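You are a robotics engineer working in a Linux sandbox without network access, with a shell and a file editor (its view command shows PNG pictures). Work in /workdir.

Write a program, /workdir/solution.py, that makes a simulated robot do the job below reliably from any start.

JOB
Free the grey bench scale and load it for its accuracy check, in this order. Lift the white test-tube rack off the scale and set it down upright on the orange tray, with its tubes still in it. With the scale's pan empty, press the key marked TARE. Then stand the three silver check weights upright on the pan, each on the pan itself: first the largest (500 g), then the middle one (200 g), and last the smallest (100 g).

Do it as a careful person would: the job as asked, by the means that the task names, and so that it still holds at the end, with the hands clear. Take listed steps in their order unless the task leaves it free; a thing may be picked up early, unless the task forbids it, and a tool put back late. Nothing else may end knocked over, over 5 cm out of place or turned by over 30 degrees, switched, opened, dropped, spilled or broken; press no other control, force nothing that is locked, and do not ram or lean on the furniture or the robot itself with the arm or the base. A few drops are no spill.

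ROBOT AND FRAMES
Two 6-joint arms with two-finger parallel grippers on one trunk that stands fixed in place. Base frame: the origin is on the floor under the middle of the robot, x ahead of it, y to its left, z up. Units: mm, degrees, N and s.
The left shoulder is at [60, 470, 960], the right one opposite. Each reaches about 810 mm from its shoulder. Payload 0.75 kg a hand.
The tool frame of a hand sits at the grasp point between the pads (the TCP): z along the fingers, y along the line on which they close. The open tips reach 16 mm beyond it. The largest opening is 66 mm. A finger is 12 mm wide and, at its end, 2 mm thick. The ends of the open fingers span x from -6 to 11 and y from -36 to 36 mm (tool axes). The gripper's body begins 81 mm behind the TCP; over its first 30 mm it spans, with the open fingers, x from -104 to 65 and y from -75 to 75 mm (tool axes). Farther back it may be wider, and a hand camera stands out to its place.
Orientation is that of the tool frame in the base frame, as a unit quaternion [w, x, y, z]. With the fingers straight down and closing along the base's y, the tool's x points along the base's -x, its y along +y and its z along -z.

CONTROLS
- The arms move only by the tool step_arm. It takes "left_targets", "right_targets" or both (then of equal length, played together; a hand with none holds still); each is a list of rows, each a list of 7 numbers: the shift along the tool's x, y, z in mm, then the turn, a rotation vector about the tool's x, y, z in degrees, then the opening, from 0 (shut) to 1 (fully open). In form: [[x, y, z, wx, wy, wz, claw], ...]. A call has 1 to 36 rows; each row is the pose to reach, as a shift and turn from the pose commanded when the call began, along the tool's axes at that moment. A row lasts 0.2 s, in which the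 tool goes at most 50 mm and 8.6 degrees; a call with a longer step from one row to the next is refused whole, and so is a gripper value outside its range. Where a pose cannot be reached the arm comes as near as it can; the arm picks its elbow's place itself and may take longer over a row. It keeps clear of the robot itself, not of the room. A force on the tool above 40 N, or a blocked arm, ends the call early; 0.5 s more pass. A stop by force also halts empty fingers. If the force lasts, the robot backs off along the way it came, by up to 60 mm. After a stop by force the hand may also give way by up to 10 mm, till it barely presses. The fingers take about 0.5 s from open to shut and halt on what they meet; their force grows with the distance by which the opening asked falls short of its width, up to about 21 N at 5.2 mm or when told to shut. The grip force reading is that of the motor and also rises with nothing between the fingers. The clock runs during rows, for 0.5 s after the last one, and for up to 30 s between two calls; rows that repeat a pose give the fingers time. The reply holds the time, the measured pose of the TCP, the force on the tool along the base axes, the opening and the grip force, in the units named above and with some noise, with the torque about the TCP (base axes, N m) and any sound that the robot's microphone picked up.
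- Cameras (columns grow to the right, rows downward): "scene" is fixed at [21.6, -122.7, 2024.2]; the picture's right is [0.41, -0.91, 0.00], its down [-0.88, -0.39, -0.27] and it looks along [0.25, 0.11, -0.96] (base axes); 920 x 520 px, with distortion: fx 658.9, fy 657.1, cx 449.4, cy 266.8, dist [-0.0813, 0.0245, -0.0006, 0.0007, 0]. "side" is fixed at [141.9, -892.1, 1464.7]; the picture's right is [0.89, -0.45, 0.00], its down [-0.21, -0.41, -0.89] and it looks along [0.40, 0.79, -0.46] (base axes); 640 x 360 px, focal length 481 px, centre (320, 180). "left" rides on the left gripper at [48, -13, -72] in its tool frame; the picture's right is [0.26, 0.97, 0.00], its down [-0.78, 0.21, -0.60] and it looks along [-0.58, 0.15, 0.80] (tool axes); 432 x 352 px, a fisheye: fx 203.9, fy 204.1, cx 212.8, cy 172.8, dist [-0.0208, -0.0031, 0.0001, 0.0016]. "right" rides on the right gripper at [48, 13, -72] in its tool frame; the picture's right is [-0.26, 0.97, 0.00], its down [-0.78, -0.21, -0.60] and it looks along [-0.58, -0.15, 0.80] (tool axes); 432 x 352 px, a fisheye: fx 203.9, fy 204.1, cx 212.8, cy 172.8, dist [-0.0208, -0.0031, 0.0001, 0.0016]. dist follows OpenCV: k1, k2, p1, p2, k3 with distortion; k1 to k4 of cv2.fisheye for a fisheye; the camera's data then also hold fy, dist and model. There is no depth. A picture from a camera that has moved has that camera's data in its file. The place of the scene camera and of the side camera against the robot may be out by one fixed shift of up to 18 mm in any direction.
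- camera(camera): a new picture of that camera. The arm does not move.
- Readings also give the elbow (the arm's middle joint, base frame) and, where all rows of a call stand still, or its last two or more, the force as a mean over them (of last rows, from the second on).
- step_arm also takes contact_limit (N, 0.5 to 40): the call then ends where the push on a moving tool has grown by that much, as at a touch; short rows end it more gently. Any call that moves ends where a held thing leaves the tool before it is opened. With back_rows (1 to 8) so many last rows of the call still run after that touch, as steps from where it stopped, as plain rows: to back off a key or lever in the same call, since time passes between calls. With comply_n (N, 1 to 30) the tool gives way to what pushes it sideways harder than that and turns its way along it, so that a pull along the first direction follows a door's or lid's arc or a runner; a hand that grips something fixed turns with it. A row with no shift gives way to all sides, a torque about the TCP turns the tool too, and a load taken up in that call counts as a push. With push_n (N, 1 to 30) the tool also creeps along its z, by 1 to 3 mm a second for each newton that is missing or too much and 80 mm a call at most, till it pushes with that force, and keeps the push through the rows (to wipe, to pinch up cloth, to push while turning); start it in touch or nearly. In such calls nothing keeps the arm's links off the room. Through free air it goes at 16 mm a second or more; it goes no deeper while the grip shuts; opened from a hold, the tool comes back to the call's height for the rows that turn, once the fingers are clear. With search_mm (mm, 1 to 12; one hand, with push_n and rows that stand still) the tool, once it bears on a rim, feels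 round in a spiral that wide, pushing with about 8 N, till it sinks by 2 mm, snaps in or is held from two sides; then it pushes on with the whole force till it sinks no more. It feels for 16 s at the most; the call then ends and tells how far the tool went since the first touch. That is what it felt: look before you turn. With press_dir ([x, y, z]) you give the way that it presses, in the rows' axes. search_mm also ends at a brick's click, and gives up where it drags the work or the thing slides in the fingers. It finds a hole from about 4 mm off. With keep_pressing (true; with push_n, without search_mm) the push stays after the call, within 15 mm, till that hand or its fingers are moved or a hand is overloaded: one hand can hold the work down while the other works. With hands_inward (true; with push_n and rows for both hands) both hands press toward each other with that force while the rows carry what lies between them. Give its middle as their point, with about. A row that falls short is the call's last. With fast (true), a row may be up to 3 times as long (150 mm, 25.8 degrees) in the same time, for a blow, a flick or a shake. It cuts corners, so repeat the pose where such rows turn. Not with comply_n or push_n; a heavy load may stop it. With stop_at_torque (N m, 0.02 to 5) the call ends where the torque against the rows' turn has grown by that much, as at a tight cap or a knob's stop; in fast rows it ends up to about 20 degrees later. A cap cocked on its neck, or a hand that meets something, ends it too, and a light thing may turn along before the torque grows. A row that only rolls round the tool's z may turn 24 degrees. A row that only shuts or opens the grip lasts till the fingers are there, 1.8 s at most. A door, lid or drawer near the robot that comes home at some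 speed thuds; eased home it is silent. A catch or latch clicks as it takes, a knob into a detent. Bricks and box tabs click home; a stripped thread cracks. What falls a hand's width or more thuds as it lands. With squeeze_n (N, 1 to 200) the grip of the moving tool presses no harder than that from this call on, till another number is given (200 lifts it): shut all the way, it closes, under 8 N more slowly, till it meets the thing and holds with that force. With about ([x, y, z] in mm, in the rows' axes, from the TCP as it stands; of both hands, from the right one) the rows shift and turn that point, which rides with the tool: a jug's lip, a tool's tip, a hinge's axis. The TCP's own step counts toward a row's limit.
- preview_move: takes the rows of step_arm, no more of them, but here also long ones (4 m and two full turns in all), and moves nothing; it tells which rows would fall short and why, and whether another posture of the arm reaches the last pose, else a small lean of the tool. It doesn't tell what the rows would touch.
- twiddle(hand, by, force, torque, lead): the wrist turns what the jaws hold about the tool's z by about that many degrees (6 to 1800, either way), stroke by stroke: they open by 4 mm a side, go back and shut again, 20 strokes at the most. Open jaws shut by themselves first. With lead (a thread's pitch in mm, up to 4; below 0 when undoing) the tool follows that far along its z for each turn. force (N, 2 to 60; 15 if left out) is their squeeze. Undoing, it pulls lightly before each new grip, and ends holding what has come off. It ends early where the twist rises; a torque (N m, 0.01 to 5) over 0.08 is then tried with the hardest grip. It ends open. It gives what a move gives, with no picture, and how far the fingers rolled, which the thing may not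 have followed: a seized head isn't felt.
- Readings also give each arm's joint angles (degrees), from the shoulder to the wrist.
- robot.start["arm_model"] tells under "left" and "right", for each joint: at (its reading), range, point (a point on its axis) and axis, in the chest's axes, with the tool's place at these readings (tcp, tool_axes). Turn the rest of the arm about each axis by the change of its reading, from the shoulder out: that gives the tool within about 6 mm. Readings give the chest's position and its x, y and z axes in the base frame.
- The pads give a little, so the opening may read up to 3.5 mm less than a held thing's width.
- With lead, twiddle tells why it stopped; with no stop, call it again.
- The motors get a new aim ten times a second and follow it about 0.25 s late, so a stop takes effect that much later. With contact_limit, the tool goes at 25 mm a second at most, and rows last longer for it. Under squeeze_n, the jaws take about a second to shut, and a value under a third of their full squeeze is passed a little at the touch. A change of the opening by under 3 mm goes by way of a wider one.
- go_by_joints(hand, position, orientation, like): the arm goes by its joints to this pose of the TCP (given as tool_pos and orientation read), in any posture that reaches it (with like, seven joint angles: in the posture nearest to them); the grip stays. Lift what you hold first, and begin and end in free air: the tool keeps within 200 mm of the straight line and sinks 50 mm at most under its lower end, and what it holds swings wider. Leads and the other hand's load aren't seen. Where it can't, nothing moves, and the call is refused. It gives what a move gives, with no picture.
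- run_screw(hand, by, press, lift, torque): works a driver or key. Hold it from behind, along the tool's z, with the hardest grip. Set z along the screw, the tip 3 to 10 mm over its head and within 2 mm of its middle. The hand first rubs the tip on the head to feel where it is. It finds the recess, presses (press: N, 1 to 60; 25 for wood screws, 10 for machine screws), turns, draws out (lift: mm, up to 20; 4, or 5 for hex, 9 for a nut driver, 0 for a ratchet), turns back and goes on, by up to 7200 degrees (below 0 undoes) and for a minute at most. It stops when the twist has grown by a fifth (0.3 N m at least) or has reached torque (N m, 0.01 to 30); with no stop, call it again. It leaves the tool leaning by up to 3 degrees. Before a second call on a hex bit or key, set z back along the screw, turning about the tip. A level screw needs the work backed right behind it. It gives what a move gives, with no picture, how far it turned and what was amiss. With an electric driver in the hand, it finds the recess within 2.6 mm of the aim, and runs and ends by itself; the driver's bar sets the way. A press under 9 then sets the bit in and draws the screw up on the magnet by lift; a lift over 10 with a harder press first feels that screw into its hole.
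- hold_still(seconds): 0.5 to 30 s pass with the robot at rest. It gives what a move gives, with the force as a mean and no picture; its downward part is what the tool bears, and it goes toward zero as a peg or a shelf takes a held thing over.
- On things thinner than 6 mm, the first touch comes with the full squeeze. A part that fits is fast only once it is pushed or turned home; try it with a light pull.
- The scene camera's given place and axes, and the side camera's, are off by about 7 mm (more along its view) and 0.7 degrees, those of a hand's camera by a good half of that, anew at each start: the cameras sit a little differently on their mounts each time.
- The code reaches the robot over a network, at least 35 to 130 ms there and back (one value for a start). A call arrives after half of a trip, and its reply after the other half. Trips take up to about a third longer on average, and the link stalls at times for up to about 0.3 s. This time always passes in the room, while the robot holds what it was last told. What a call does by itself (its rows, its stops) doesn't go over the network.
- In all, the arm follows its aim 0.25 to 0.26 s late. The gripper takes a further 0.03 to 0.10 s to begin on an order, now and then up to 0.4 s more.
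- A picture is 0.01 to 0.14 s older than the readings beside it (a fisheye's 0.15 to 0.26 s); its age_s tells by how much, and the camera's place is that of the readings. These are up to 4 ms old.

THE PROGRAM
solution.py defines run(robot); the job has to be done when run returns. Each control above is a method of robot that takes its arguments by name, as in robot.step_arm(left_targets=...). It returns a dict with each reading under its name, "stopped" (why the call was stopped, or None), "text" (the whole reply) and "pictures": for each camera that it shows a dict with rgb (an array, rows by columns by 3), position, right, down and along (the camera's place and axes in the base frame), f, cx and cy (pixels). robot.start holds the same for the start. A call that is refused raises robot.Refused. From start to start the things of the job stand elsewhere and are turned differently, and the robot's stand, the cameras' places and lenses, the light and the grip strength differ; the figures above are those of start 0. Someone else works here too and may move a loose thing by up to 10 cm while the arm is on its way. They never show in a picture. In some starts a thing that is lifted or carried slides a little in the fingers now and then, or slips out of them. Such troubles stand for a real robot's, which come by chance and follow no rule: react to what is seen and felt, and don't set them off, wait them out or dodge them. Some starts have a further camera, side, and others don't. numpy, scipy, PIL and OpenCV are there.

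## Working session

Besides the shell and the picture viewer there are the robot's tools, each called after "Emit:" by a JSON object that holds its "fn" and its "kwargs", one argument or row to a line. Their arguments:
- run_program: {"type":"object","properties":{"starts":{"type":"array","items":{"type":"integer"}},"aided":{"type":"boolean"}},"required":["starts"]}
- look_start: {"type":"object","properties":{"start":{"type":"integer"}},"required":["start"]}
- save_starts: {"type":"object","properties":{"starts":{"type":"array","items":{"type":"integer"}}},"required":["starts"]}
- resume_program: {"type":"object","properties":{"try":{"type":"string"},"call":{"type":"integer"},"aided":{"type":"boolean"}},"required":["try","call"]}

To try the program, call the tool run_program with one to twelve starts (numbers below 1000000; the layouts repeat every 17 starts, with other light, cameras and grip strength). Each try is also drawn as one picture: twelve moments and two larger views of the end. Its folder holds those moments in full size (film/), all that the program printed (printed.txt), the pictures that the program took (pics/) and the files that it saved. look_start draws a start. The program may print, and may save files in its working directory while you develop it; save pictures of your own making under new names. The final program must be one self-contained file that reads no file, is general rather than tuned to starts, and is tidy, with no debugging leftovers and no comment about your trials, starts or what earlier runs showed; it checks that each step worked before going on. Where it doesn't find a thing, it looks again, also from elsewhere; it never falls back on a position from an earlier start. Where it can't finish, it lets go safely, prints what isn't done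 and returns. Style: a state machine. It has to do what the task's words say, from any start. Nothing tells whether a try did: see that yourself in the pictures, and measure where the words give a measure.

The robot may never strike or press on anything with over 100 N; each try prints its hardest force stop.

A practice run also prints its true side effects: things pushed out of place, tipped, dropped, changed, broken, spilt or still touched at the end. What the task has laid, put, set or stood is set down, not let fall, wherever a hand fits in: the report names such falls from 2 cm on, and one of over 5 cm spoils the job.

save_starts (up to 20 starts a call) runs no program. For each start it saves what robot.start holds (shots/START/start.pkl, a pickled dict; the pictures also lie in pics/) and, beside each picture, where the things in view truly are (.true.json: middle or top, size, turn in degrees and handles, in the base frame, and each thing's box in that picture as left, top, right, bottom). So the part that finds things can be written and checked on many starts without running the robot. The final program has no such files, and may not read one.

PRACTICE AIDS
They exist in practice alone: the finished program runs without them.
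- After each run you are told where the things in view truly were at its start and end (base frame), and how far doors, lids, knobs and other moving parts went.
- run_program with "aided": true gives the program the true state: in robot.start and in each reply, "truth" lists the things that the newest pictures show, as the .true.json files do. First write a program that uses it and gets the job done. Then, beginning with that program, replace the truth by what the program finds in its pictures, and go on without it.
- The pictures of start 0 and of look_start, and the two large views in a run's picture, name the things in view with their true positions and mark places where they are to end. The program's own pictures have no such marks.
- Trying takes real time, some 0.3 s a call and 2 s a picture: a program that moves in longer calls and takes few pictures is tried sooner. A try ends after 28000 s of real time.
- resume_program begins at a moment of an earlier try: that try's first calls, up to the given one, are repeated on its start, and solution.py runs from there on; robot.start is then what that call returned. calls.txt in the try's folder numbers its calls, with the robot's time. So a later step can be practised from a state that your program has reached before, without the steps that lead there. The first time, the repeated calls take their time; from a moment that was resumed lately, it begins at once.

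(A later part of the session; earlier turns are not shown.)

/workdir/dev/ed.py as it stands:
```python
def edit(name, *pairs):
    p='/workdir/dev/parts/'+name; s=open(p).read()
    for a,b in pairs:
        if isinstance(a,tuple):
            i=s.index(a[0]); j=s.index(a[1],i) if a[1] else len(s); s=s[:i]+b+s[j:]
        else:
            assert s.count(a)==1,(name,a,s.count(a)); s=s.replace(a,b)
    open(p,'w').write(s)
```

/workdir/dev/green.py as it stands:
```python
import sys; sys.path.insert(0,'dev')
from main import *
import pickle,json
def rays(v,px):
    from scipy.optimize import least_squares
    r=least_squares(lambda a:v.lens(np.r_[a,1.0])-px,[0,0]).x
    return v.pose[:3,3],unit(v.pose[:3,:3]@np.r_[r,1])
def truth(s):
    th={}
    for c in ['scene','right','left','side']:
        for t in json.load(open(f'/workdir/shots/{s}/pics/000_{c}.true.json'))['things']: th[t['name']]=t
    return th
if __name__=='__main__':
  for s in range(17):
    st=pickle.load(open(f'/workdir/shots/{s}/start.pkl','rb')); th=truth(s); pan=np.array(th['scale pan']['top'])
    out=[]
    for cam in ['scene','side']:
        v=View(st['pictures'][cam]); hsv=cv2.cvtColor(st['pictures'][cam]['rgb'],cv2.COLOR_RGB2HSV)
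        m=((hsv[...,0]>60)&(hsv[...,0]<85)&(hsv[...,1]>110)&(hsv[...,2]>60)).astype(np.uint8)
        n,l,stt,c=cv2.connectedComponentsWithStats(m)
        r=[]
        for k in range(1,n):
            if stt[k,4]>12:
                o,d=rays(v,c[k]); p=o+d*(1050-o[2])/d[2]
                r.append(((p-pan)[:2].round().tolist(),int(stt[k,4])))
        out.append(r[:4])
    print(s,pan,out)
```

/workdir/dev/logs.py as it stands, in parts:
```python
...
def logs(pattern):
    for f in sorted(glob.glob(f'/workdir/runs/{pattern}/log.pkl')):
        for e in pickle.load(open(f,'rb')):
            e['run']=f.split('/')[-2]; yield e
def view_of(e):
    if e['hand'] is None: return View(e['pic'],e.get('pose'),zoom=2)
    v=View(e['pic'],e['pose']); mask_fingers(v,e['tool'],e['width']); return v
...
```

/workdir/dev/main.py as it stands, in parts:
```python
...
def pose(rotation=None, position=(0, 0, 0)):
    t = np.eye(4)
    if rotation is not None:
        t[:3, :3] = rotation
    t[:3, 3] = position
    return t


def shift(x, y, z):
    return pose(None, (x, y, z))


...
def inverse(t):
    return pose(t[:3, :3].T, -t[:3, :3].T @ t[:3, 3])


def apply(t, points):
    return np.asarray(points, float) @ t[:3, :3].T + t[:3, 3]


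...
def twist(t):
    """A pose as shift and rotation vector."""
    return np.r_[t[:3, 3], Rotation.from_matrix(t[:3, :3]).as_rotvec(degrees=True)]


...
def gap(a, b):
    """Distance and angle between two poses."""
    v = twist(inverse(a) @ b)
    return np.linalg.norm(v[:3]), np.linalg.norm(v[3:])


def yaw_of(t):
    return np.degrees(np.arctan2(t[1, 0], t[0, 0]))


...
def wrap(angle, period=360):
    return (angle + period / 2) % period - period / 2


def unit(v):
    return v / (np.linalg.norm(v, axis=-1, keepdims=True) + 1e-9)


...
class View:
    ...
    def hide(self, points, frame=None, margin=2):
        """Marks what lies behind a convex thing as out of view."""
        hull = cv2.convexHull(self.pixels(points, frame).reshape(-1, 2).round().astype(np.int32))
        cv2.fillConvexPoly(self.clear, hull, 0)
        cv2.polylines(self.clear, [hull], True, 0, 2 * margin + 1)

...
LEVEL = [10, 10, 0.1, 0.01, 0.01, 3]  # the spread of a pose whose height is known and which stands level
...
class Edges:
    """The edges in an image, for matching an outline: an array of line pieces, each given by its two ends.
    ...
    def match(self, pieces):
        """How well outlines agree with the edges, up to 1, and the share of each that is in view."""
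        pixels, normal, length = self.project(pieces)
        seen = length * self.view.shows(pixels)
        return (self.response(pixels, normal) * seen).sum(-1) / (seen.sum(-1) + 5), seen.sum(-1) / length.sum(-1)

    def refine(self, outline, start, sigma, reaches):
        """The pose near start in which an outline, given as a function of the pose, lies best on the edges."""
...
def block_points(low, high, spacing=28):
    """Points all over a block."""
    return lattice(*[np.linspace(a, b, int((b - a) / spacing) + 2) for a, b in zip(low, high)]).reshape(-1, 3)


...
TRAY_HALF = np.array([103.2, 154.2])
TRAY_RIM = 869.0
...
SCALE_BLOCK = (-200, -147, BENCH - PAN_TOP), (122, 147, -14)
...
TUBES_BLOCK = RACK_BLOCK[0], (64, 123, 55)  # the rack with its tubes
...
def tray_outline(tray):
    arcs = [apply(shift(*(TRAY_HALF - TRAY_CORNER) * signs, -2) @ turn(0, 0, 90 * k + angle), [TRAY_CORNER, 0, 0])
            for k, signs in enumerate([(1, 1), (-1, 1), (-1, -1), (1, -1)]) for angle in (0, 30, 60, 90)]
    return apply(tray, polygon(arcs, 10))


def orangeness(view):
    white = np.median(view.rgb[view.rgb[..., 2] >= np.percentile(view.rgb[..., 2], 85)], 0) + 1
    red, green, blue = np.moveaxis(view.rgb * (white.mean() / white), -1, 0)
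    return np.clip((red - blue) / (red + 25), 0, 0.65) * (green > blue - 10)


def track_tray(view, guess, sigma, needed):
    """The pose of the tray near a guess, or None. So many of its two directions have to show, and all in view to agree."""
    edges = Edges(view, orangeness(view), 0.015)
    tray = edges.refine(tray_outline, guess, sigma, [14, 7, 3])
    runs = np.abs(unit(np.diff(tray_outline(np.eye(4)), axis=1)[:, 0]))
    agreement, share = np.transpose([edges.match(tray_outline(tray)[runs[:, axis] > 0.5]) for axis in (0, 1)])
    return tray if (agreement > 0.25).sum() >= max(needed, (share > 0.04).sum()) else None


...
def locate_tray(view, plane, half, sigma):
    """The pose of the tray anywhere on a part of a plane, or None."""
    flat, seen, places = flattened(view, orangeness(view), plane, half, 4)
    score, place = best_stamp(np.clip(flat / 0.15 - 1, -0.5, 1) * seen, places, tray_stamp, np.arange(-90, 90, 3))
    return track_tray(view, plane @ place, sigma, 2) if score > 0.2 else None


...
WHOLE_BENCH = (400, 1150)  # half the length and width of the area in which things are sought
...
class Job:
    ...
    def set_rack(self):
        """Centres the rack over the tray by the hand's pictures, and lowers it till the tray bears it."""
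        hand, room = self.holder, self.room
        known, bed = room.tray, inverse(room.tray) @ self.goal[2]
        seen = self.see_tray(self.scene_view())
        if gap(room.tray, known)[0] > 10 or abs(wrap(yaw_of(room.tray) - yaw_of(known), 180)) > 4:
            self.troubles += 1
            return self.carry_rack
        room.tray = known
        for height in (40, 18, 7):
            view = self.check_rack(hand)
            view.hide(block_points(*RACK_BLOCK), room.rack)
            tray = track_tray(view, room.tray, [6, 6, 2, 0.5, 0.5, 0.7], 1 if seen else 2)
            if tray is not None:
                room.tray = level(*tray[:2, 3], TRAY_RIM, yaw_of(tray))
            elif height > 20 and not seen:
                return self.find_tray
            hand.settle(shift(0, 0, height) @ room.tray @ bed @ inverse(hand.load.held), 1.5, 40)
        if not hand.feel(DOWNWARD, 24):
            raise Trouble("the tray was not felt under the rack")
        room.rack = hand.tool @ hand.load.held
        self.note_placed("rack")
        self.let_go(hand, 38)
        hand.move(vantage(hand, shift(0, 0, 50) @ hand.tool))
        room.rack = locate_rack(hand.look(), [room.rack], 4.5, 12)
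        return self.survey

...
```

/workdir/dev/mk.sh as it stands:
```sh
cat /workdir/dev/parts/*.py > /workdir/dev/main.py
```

View /workdir/dev/a.png

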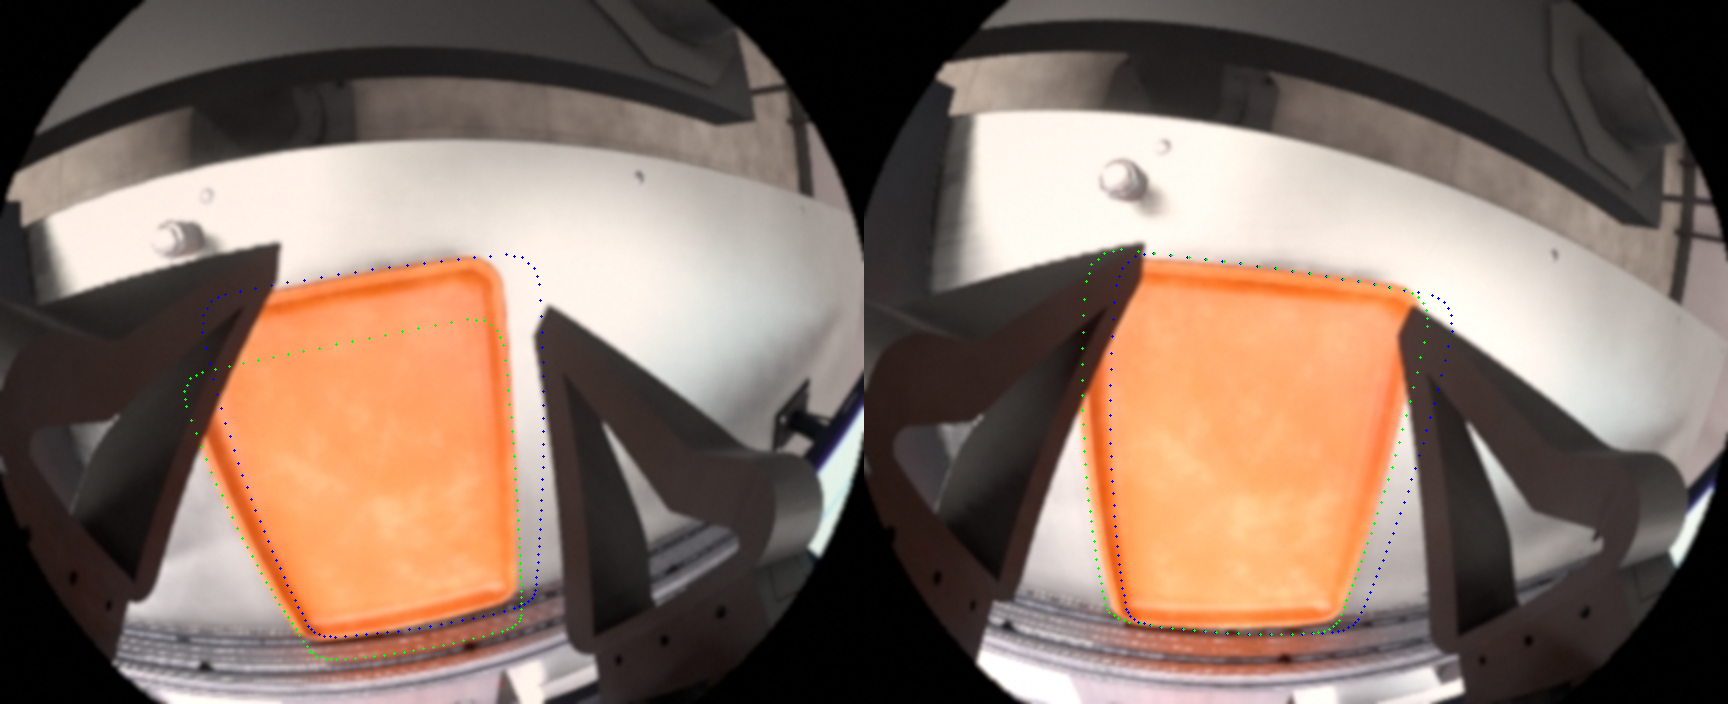

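```bash
cd /workdir/dev; cat parts/a_base.py; cat t_ty.py; cat t_tr.py
```

```text
"""Free the bench scale, tare it and load it with its three check weights."""
import contextlib
import itertools
from dataclasses import dataclass

import cv2
import numpy as np
from scipy import ndimage
from scipy.optimize import least_squares
from scipy.spatial.transform import Rotation

# ---------------------------------------------------------------- geometry
# Poses are 4 x 4 matrices; lengths are in mm and angles in degrees.


def pose(rotation=None, position=(0, 0, 0)):
    t = np.eye(4)
    if rotation is not None:
        t[:3, :3] = rotation
    t[:3, 3] = position
    return t


def shift(x, y, z):
    return pose(None, (x, y, z))


def turn(x, y, z):
    """The turn given by a rotation vector."""
    return pose(Rotation.from_rotvec([x, y, z], degrees=True).as_matrix())


def level(x, y, z, yaw):
    return shift(x, y, z) @ turn(0, 0, yaw)


def inverse(t):
    return pose(t[:3, :3].T, -t[:3, :3].T @ t[:3, 3])


def apply(t, points):
    return np.asarray(points, float) @ t[:3, :3].T + t[:3, 3]


def carried(frames, points):
    """The points as each of an array of poses carries them."""
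    flat = points.reshape(-1, 3) @ np.swapaxes(frames[..., :3, :3], -1, -2) + frames[..., None, :3, 3]
    return flat.reshape(frames.shape[:-2] + points.shape)


def moved(frames, shifts):
    """Copies of poses, shifted along the base axes."""
    return frames + np.einsum("...i,ij,k->...jk", shifts, np.eye(3, 4), [0, 0, 0, 1])


def twist(t):
    """A pose as shift and rotation vector."""
    return np.r_[t[:3, 3], Rotation.from_matrix(t[:3, :3]).as_rotvec(degrees=True)]


def untwist(v):
    return shift(*v[:3]) @ turn(*v[3:])


def gap(a, b):
    """Distance and angle between two poses."""
    v = twist(inverse(a) @ b)
    return np.linalg.norm(v[:3]), np.linalg.norm(v[3:])


def yaw_of(t):
    return np.degrees(np.arctan2(t[1, 0], t[0, 0]))


def levelled(t):
    return level(*t[:3, 3], yaw_of(t))


def tilt_of(t):
    return np.degrees(np.arccos(np.clip(t[2, 2], -1, 1)))


def wrap(angle, period=360):
    return (angle + period / 2) % period - period / 2


def unit(v):
    return v / (np.linalg.norm(v, axis=-1, keepdims=True) + 1e-9)


def lattice(*axes):
    """All combinations of the given coordinates, as an array of points."""
    return np.stack(np.meshgrid(*axes, indexing="ij"), -1).astype(float)


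# ---------------------------------------------------------------- pictures


class View:
    """A picture with its lens and the pose of its camera."""

    def __init__(self, picture, camera_pose=None, zoom=1):
        self.fisheye = picture.get("model") == "fisheye"
        self.rgb = cv2.resize(picture["rgb"], None, fx=zoom, fy=zoom, interpolation=cv2.INTER_CUBIC).astype(np.float32)
        self.grey = self.rgb.mean(2)
        self.focal = zoom * np.array([picture["f"], picture.get("fy", picture["f"])])
        self.centre = zoom * np.array([picture["cx"], picture["cy"]]) + (zoom - 1) / 2
        self.dist = np.array(picture.get("dist", [0.0] * 5), float)
        axes = np.array([picture["right"], picture["down"], picture["along"]]).T
        stated = pose(Rotation.from_matrix(axes).as_matrix(), picture["position"])
        self.pose = stated if camera_pose is None else camera_pose
        self.clear = np.ones(self.grey.shape, np.float32)
        if self.fisheye:
            rows, cols = np.indices(self.grey.shape)
            self.clear[np.hypot(cols - self.centre[0], rows - self.centre[1]) > self.focal[0]] = 0

    def lens(self, points):
        """Pixels of points given in the camera's own frame."""
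        xy, z, k = points[..., :2], points[..., 2:], self.dist
        if self.fisheye:
            r = np.linalg.norm(xy, axis=-1, keepdims=True) + 1e-9
            a = np.minimum(np.arctan2(r, z), 1.5)
            s = a * a
            xy = xy / r * a * (1 + s * (k[0] + s * (k[1] + s * (k[2] + s * k[3]))))
        else:
            xy = np.clip(xy / np.maximum(z, 1e-3), -1.6, 1.6)
            s = (xy * xy).sum(-1, keepdims=True)
            cross = 2 * xy.prod(-1, keepdims=True)
            xy = (xy * (1 + s * (k[0] + s * (k[1] + s * k[4])))
                  + cross * k[[2, 3]] + (s + 2 * xy * xy) * k[[3, 2]])
        return xy * self.focal + self.centre

    def pixels(self, points, frame=None):
        """Pixels of points given in the base frame, or in the frame of a thing."""
        to_camera = inverse(self.pose) if frame is None else inverse(self.pose) @ frame
        return self.lens(apply(to_camera, points))

    def sample(self, image, pixels):
        """Values of an image at pixels; zero outside it."""
        flat = pixels.reshape(-1, 2).astype(np.float32)
        padded = np.resize(flat, (len(flat) // 1024 + 1, 1024, 2))
        values = cv2.remap(image, padded, None, cv2.INTER_LINEAR)
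        return values.reshape(-1, *image.shape[2:])[:len(flat)].reshape(pixels.shape[:-1] + image.shape[2:])

    def hide(self, points, frame=None, margin=2):
        """Marks what lies behind a convex thing as out of view."""
        hull = cv2.convexHull(self.pixels(points, frame).reshape(-1, 2).round().astype(np.int32))
        cv2.fillConvexPoly(self.clear, hull, 0)
        cv2.polylines(self.clear, [hull], True, 0, 2 * margin + 1)

    def shows(self, pixels):
        return self.sample(self.clear, pixels) > 0.99


LEVEL = [10, 10, 0.1, 0.01, 0.01, 3]  # the spread of a pose whose height is known and which stands level


def fit_pose(residuals, start, sigma):
    """The pose near start with the least residuals; sigma holds the spread of its six parts."""
    sigma = np.array(sigma, float)

    def cost(v):
        return np.r_[residuals(start @ untwist(v * sigma)), v]

    return start @ untwist(least_squares(cost, np.zeros(6), loss="soft_l1", max_nfev=15).x * sigma)


def normals(view, frame, points, tangents):
    """Unit normals, in the picture, of lines that pass through points."""
    along = unit(view.pixels(points + tangents, frame) - view.pixels(points, frame))
    return along[..., ::-1] * [1, -1]


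class Edges:
    """The edges in an image, for matching an outline: an array of line pieces, each given by its two ends.

    Where the edges are signed, the brighter side lies to the left of each piece."""

    def __init__(self, view, image, faint, signed=True):
        self.view, self.power = view, 1 if signed else 2
        dx, dy = (ndimage.gaussian_filter(image, 0.7, order=order) / faint for order in ((0, 1), (1, 0)))
        steep = np.hypot(dx, dy) + 1e-6
        sharp = np.maximum(steep - 0.9 * cv2.GaussianBlur(steep, (0, 0), 2.5), 0)  # soft shadows drop out
        field = ((dx + 1j * dy) / steep) ** self.power * sharp / (sharp + 1)
        self.field = cv2.GaussianBlur(np.dstack([field.real, field.imag]).astype(np.float32), (0, 0), 0.7)

    def project(self, pieces):
        """Middles, unit normals and lengths of line pieces in the picture."""
        ends = self.view.pixels(pieces)
        along = ends[..., 1, :] - ends[..., 0, :]
        return ends.mean(-2), unit(along)[..., ::-1] * [1, -1], np.linalg.norm(along, axis=-1)

    def response(self, pixels, normal):
        wanted = (normal @ [1, 1j]) ** self.power
        field = self.view.sample(self.field, pixels)
        return field[..., 0] * wanted.real + field[..., 1] * wanted.imag

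    def match(self, pieces):
        """How well outlines agree with the edges, up to 1, and the share of each that is in view."""
        pixels, normal, length = self.project(pieces)
        seen = length * self.view.shows(pixels)
        return (self.response(pixels, normal) * seen).sum(-1) / (seen.sum(-1) + 5), seen.sum(-1) / length.sum(-1)

    def refine(self, outline, start, sigma, reaches):
        """The pose near start in which an outline, given as a function of the pose, lies best on the edges."""
        frame = start
        for reach in reaches:
            pieces = apply(inverse(frame), outline(frame))
            pixels, normal, length = self.project(apply(frame, pieces))
            offsets = np.linspace(-1, 1, 33)[:, None]
            tries = pixels + reach * offsets[..., None] * normal
            response = self.response(tries, normal)
            best = (response * (1 - 0.25 * offsets ** 2)).argmax(0), np.arange(len(pixels))
            weight = 3 * np.maximum(response[best], 0) * self.view.shows(tries).all(0) * np.sqrt(np.minimum(length / 6, 1))
            frame = fit_pose(lambda t: ((self.project(apply(t, pieces))[0] - tries[best]) * normal).sum(1) * weight,
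                             start, sigma)
        return frame


def polygon(corners, step):
    """The outline through corners and back to the first, in pieces no longer than step."""
    corners = np.array(corners, float)
    points = np.concatenate([np.linspace(a, b, int(np.ceil(np.linalg.norm(b - a) / step)), endpoint=False)
                             for a, b in zip(corners, np.roll(corners, -1, 0))])
    return np.stack([points, np.roll(points, -1, 0)], 1)


def rectangle(x0, x1, y0, y1, z, step):
    """The outline of a bright rectangle."""
    return polygon([(x0, y0, z), (x1, y0, z), (x1, y1, z), (x0, y1, z)], step)


def flattened(view, image, plane, half, step):
    """An image as it lies on a plane: its values, which of them are in view, and their places on the plane."""
    places = lattice(*[np.arange(-h, h + 0.1, step) for h in half], [0])[:, :, 0]
    pixels = view.pixels(places, plane)
    return view.sample(image, pixels), view.shows(pixels), places


def best_stamp(flat, places, stamp, yaws):
    """The score and pose on the plane at which a pattern, given as a function of x and y, best fits a flat image."""
    step = places[1, 0, 0] - places[0, 0, 0]
    patch = lattice(*[np.arange(-int(200 / step), int(200 / step) + 1) * step] * 2, [0])[:, :, 0]
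    found = []
    for yaw in yaws:
        kernel = stamp(*np.abs(apply(turn(0, 0, -yaw), patch)[..., :2]).transpose(2, 0, 1)).astype(np.float32)
        scores = cv2.filter2D(flat.astype(np.float32), -1, kernel / np.abs(kernel).sum(), borderType=cv2.BORDER_CONSTANT)
        found.append((scores.max(), level(*places.reshape(-1, 3)[scores.argmax()], yaw)))
    return max(found, key=lambda f: f[0])
from logs import *
import sys
def truth_tray(e):
    t=e['truth'].get('orange tray') or next((v for k,v in e['truth'].items() if 'tray' in k),None); return t
rows=[]
for e in logs(sys.argv[1]):
    R=e['room']
    if e['hand'] is None or R['tray'] is None or e['tag']!='take_rack' or e['load']: continue
    v=view_of(e)
    d=unit(R['tray'][:3,3]-v.pose[:3,3])@v.pose[:3,2]
    if d<.93: continue
    known=R['tray']; o=orangeness(v)
    flat, seen, places = flattened(v, o, known, TRAY_HALF+70, 4)
    score, place = best_stamp(np.clip(flat / 0.15 - 1, -0.5, 1) * seen, places, tray_stamp, np.arange(-90, 90, 3))
    edges = Edges(v, o, 0.015)
    tray = edges.refine(tray_outline, known@place, [10,10,10,4,4,4], [14, 7, 3])
    runs = np.abs(unit(np.diff(tray_outline(np.eye(4)), axis=1)[:, 0]))
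    agreement, share = np.transpose([edges.match(tray_outline(tray)[runs[:, axis] > 0.5]) for axis in (0, 1)])
    ins=(np.abs(places[...,:2])<TRAY_HALF-20).all(-1)&seen; out=(np.abs(places[...,:2])>TRAY_HALF+25).any(-1)&seen
    print(e['run'],e['n'],e['hand'],'score %.2f'%score,place[:2,3],'%.0f'%yaw_of(place),'agr',np.round(agreement*100),np.round(share*100),'in %.2f out %.2f'%(np.median(flat[ins]),np.median(flat[out])),'gap',np.round(gap(tray,known)))
from logs import *
import main,time
from green import truth
from multiprocessing import Pool
def one(s):
    st=pickle.load(open(f'/workdir/shots/{s}/start.pkl','rb'))
    v=View(st['pictures']['scene'],zoom=2)
    sc=[]; bs=main.best_stamp
    def b2(*a): r=bs(*a); sc.append(round(r[0],2)); return r
    main.best_stamp=b2
    t=locate_tray(v, shift(500, 0, TRAY_RIM), WHOLE_BENCH, [20, 20, 20, 0.01, 0.01, 5]); main.best_stamp=bs
    T=truth(s)
    return s,sc,None if t is None else (t[:3,3]-T['orange tray']['middle'] if 'orange tray' in T else 0)
for e in logs('013_start*'):
    if e['hand'] and e['tag']=='take_rack' and e['n']<62:
        v=view_of(e); known=e['room']['tray']
        if np.linalg.norm((e['tool']-known)[:2,3])<200 and e['tool'][2,3]<1035 and not e['load']:
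            sc=[]; bs=main.best_stamp
            def b2(*a): r=bs(*a); sc.append(round(r[0],2)); return r
            main.best_stamp=b2
            t=locate_tray(v, known, TRAY_HALF + 70, [10, 10, 10, 4, 4, 4]); main.best_stamp=bs
            print(e['run'],e['n'],'tray',sc,None if t is None else twist(inverse(known)@t))
        elif e['tool'][0,3]<e['room']['pan'][0,3]-150:
            key=e['room']['pan']@KEY; t0=time.time()
            p=locate_scale(v,key,(100,100),[10,10,10,4,4,4])
            print(e['run'],e['n'],'panel',None if p is None else twist(inverse(key)@p@KEY),round(time.time()-t0,1))
with Pool(2) as p:
    for r in p.map(one,range(34)): print(r[0],r[1],r[2],end='; ')
```

```bash
cd /workdir/dev; cp main.py main_021.py; python - <<'E'
from ed import edit
edit('o_find.py',('''def track_tray(view, guess, sigma, needed):
    """The pose of the tray near a guess, or None. So many of its two directions have to show, and all in view to agree."""
    edges = Edges(view, orangeness(view), 0.015)
    tray = edges.refine(tray_outline, guess, sigma, [14, 7, 3])
''','''def track_tray(view, guesses, sigma, needed):
    """The pose of the tray near one of some guesses, or None.

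    So many of its two directions have to show, and all in view to agree."""
    edges = Edges(view, orangeness(view), 0.015)
    fits = [edges.refine(tray_outline, guess, sigma, [14, 7, 3]) for guess in guesses]
    tray = max(fits, key=lambda fit: np.multiply(*edges.match(tray_outline(fit))))
'''),
('''    return track_tray(view, plane @ place, sigma, 2) if score > 0.2 else None
''','''    guesses = [plane @ place @ shift(x, y, 0) for x, y in ((0, 0), (-35, 0), (35, 0), (0, -35), (0, 35))]
    return track_tray(view, guesses, sigma, 2) if score > 0.2 else None
'''))
edit('r_job.py',('track_tray(view, room.tray, [6','track_tray(view, [room.tray], [6'))
E
sh mk.sh; cat > t_ty3.py <<'E'
from logs import *
import main_021 as old, time
from multiprocessing import Pool
def f(run):
    out=[]
    for e in logs(run):
        R=e['room']
        if R['tray'] is None or R['pan'] is None: continue
        known=R['tray']
        if e['hand'] and e['tag']=='take_rack' and not e['load']:
            v=view_of(e)
            if unit(known[:3,3]-v.pose[:3,3])@unit(apply(e['tool'],[0,0,-40])-v.pose[:3,3])<.97 or gap(e['tool'],known)[0]>420: continue
            a=old.locate_tray(v,known,TRAY_HALF+70,[10,10,10,4,4,4]); b=locate_tray(v,known,TRAY_HALF+70,[10,10,10,4,4,4])
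            if a is None or b is None or gap(a,b)[0]>2 or gap(a,b)[1]>.7: out.append((e['run'],e['n'],'hand',None if a is None else np.round(twist(inverse(known)@a)),None if b is None else np.round(twist(inverse(known)@b))))
            else: out.append(None)
        elif e['hand'] is None and e['tag'] in('survey','set_rack') and (e['n']%3==0 or e['tag']=='set_rack'):
            v=view_of(e); v.hide(block_points(*SCALE_BLOCK), R['pan'], 0)
            if R['rack'] is not None: v.hide(block_points(*TUBES_BLOCK), R['rack'], 0)
            a=old.locate_tray(v, shift(500, 0, TRAY_RIM), WHOLE_BENCH, LEVEL); b=locate_tray(v, shift(500, 0, TRAY_RIM), WHOLE_BENCH, LEVEL)
            g=lambda t: None if t is None else np.round(np.r_[(t-known)[:2,3],wrap(yaw_of(t)-yaw_of(known),180)],1)
            if (a is None)!=(b is None) or (a is not None and gap(a,b)[0]>1.5): out.append((e['run'],e['n'],e['tag'],g(a),g(b)))
            else: out.append(None)
    return out
runs=[p.split('/')[-1] for p in sorted(glob.glob('/workdir/runs/02[01]_*'))]
with Pool(2) as p:
    R=sum(p.map(f,runs),[])
print(len(R))
for r in R:
    if r: print(r)
E
time python t_ty3.py
```

```text
92
('020_start40', 11, 'hand', array([ 4., -2.,  1., -0., -1.,  3.]), array([ 6.,  0., -1., -0., -2.,  3.]))
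('021_start53', 6, 'hand', None, array([20.,  1., -0., -1., -2.,  2.]))
real	1m31.445s
user	2m50.051s
sys	0m6.002s
```

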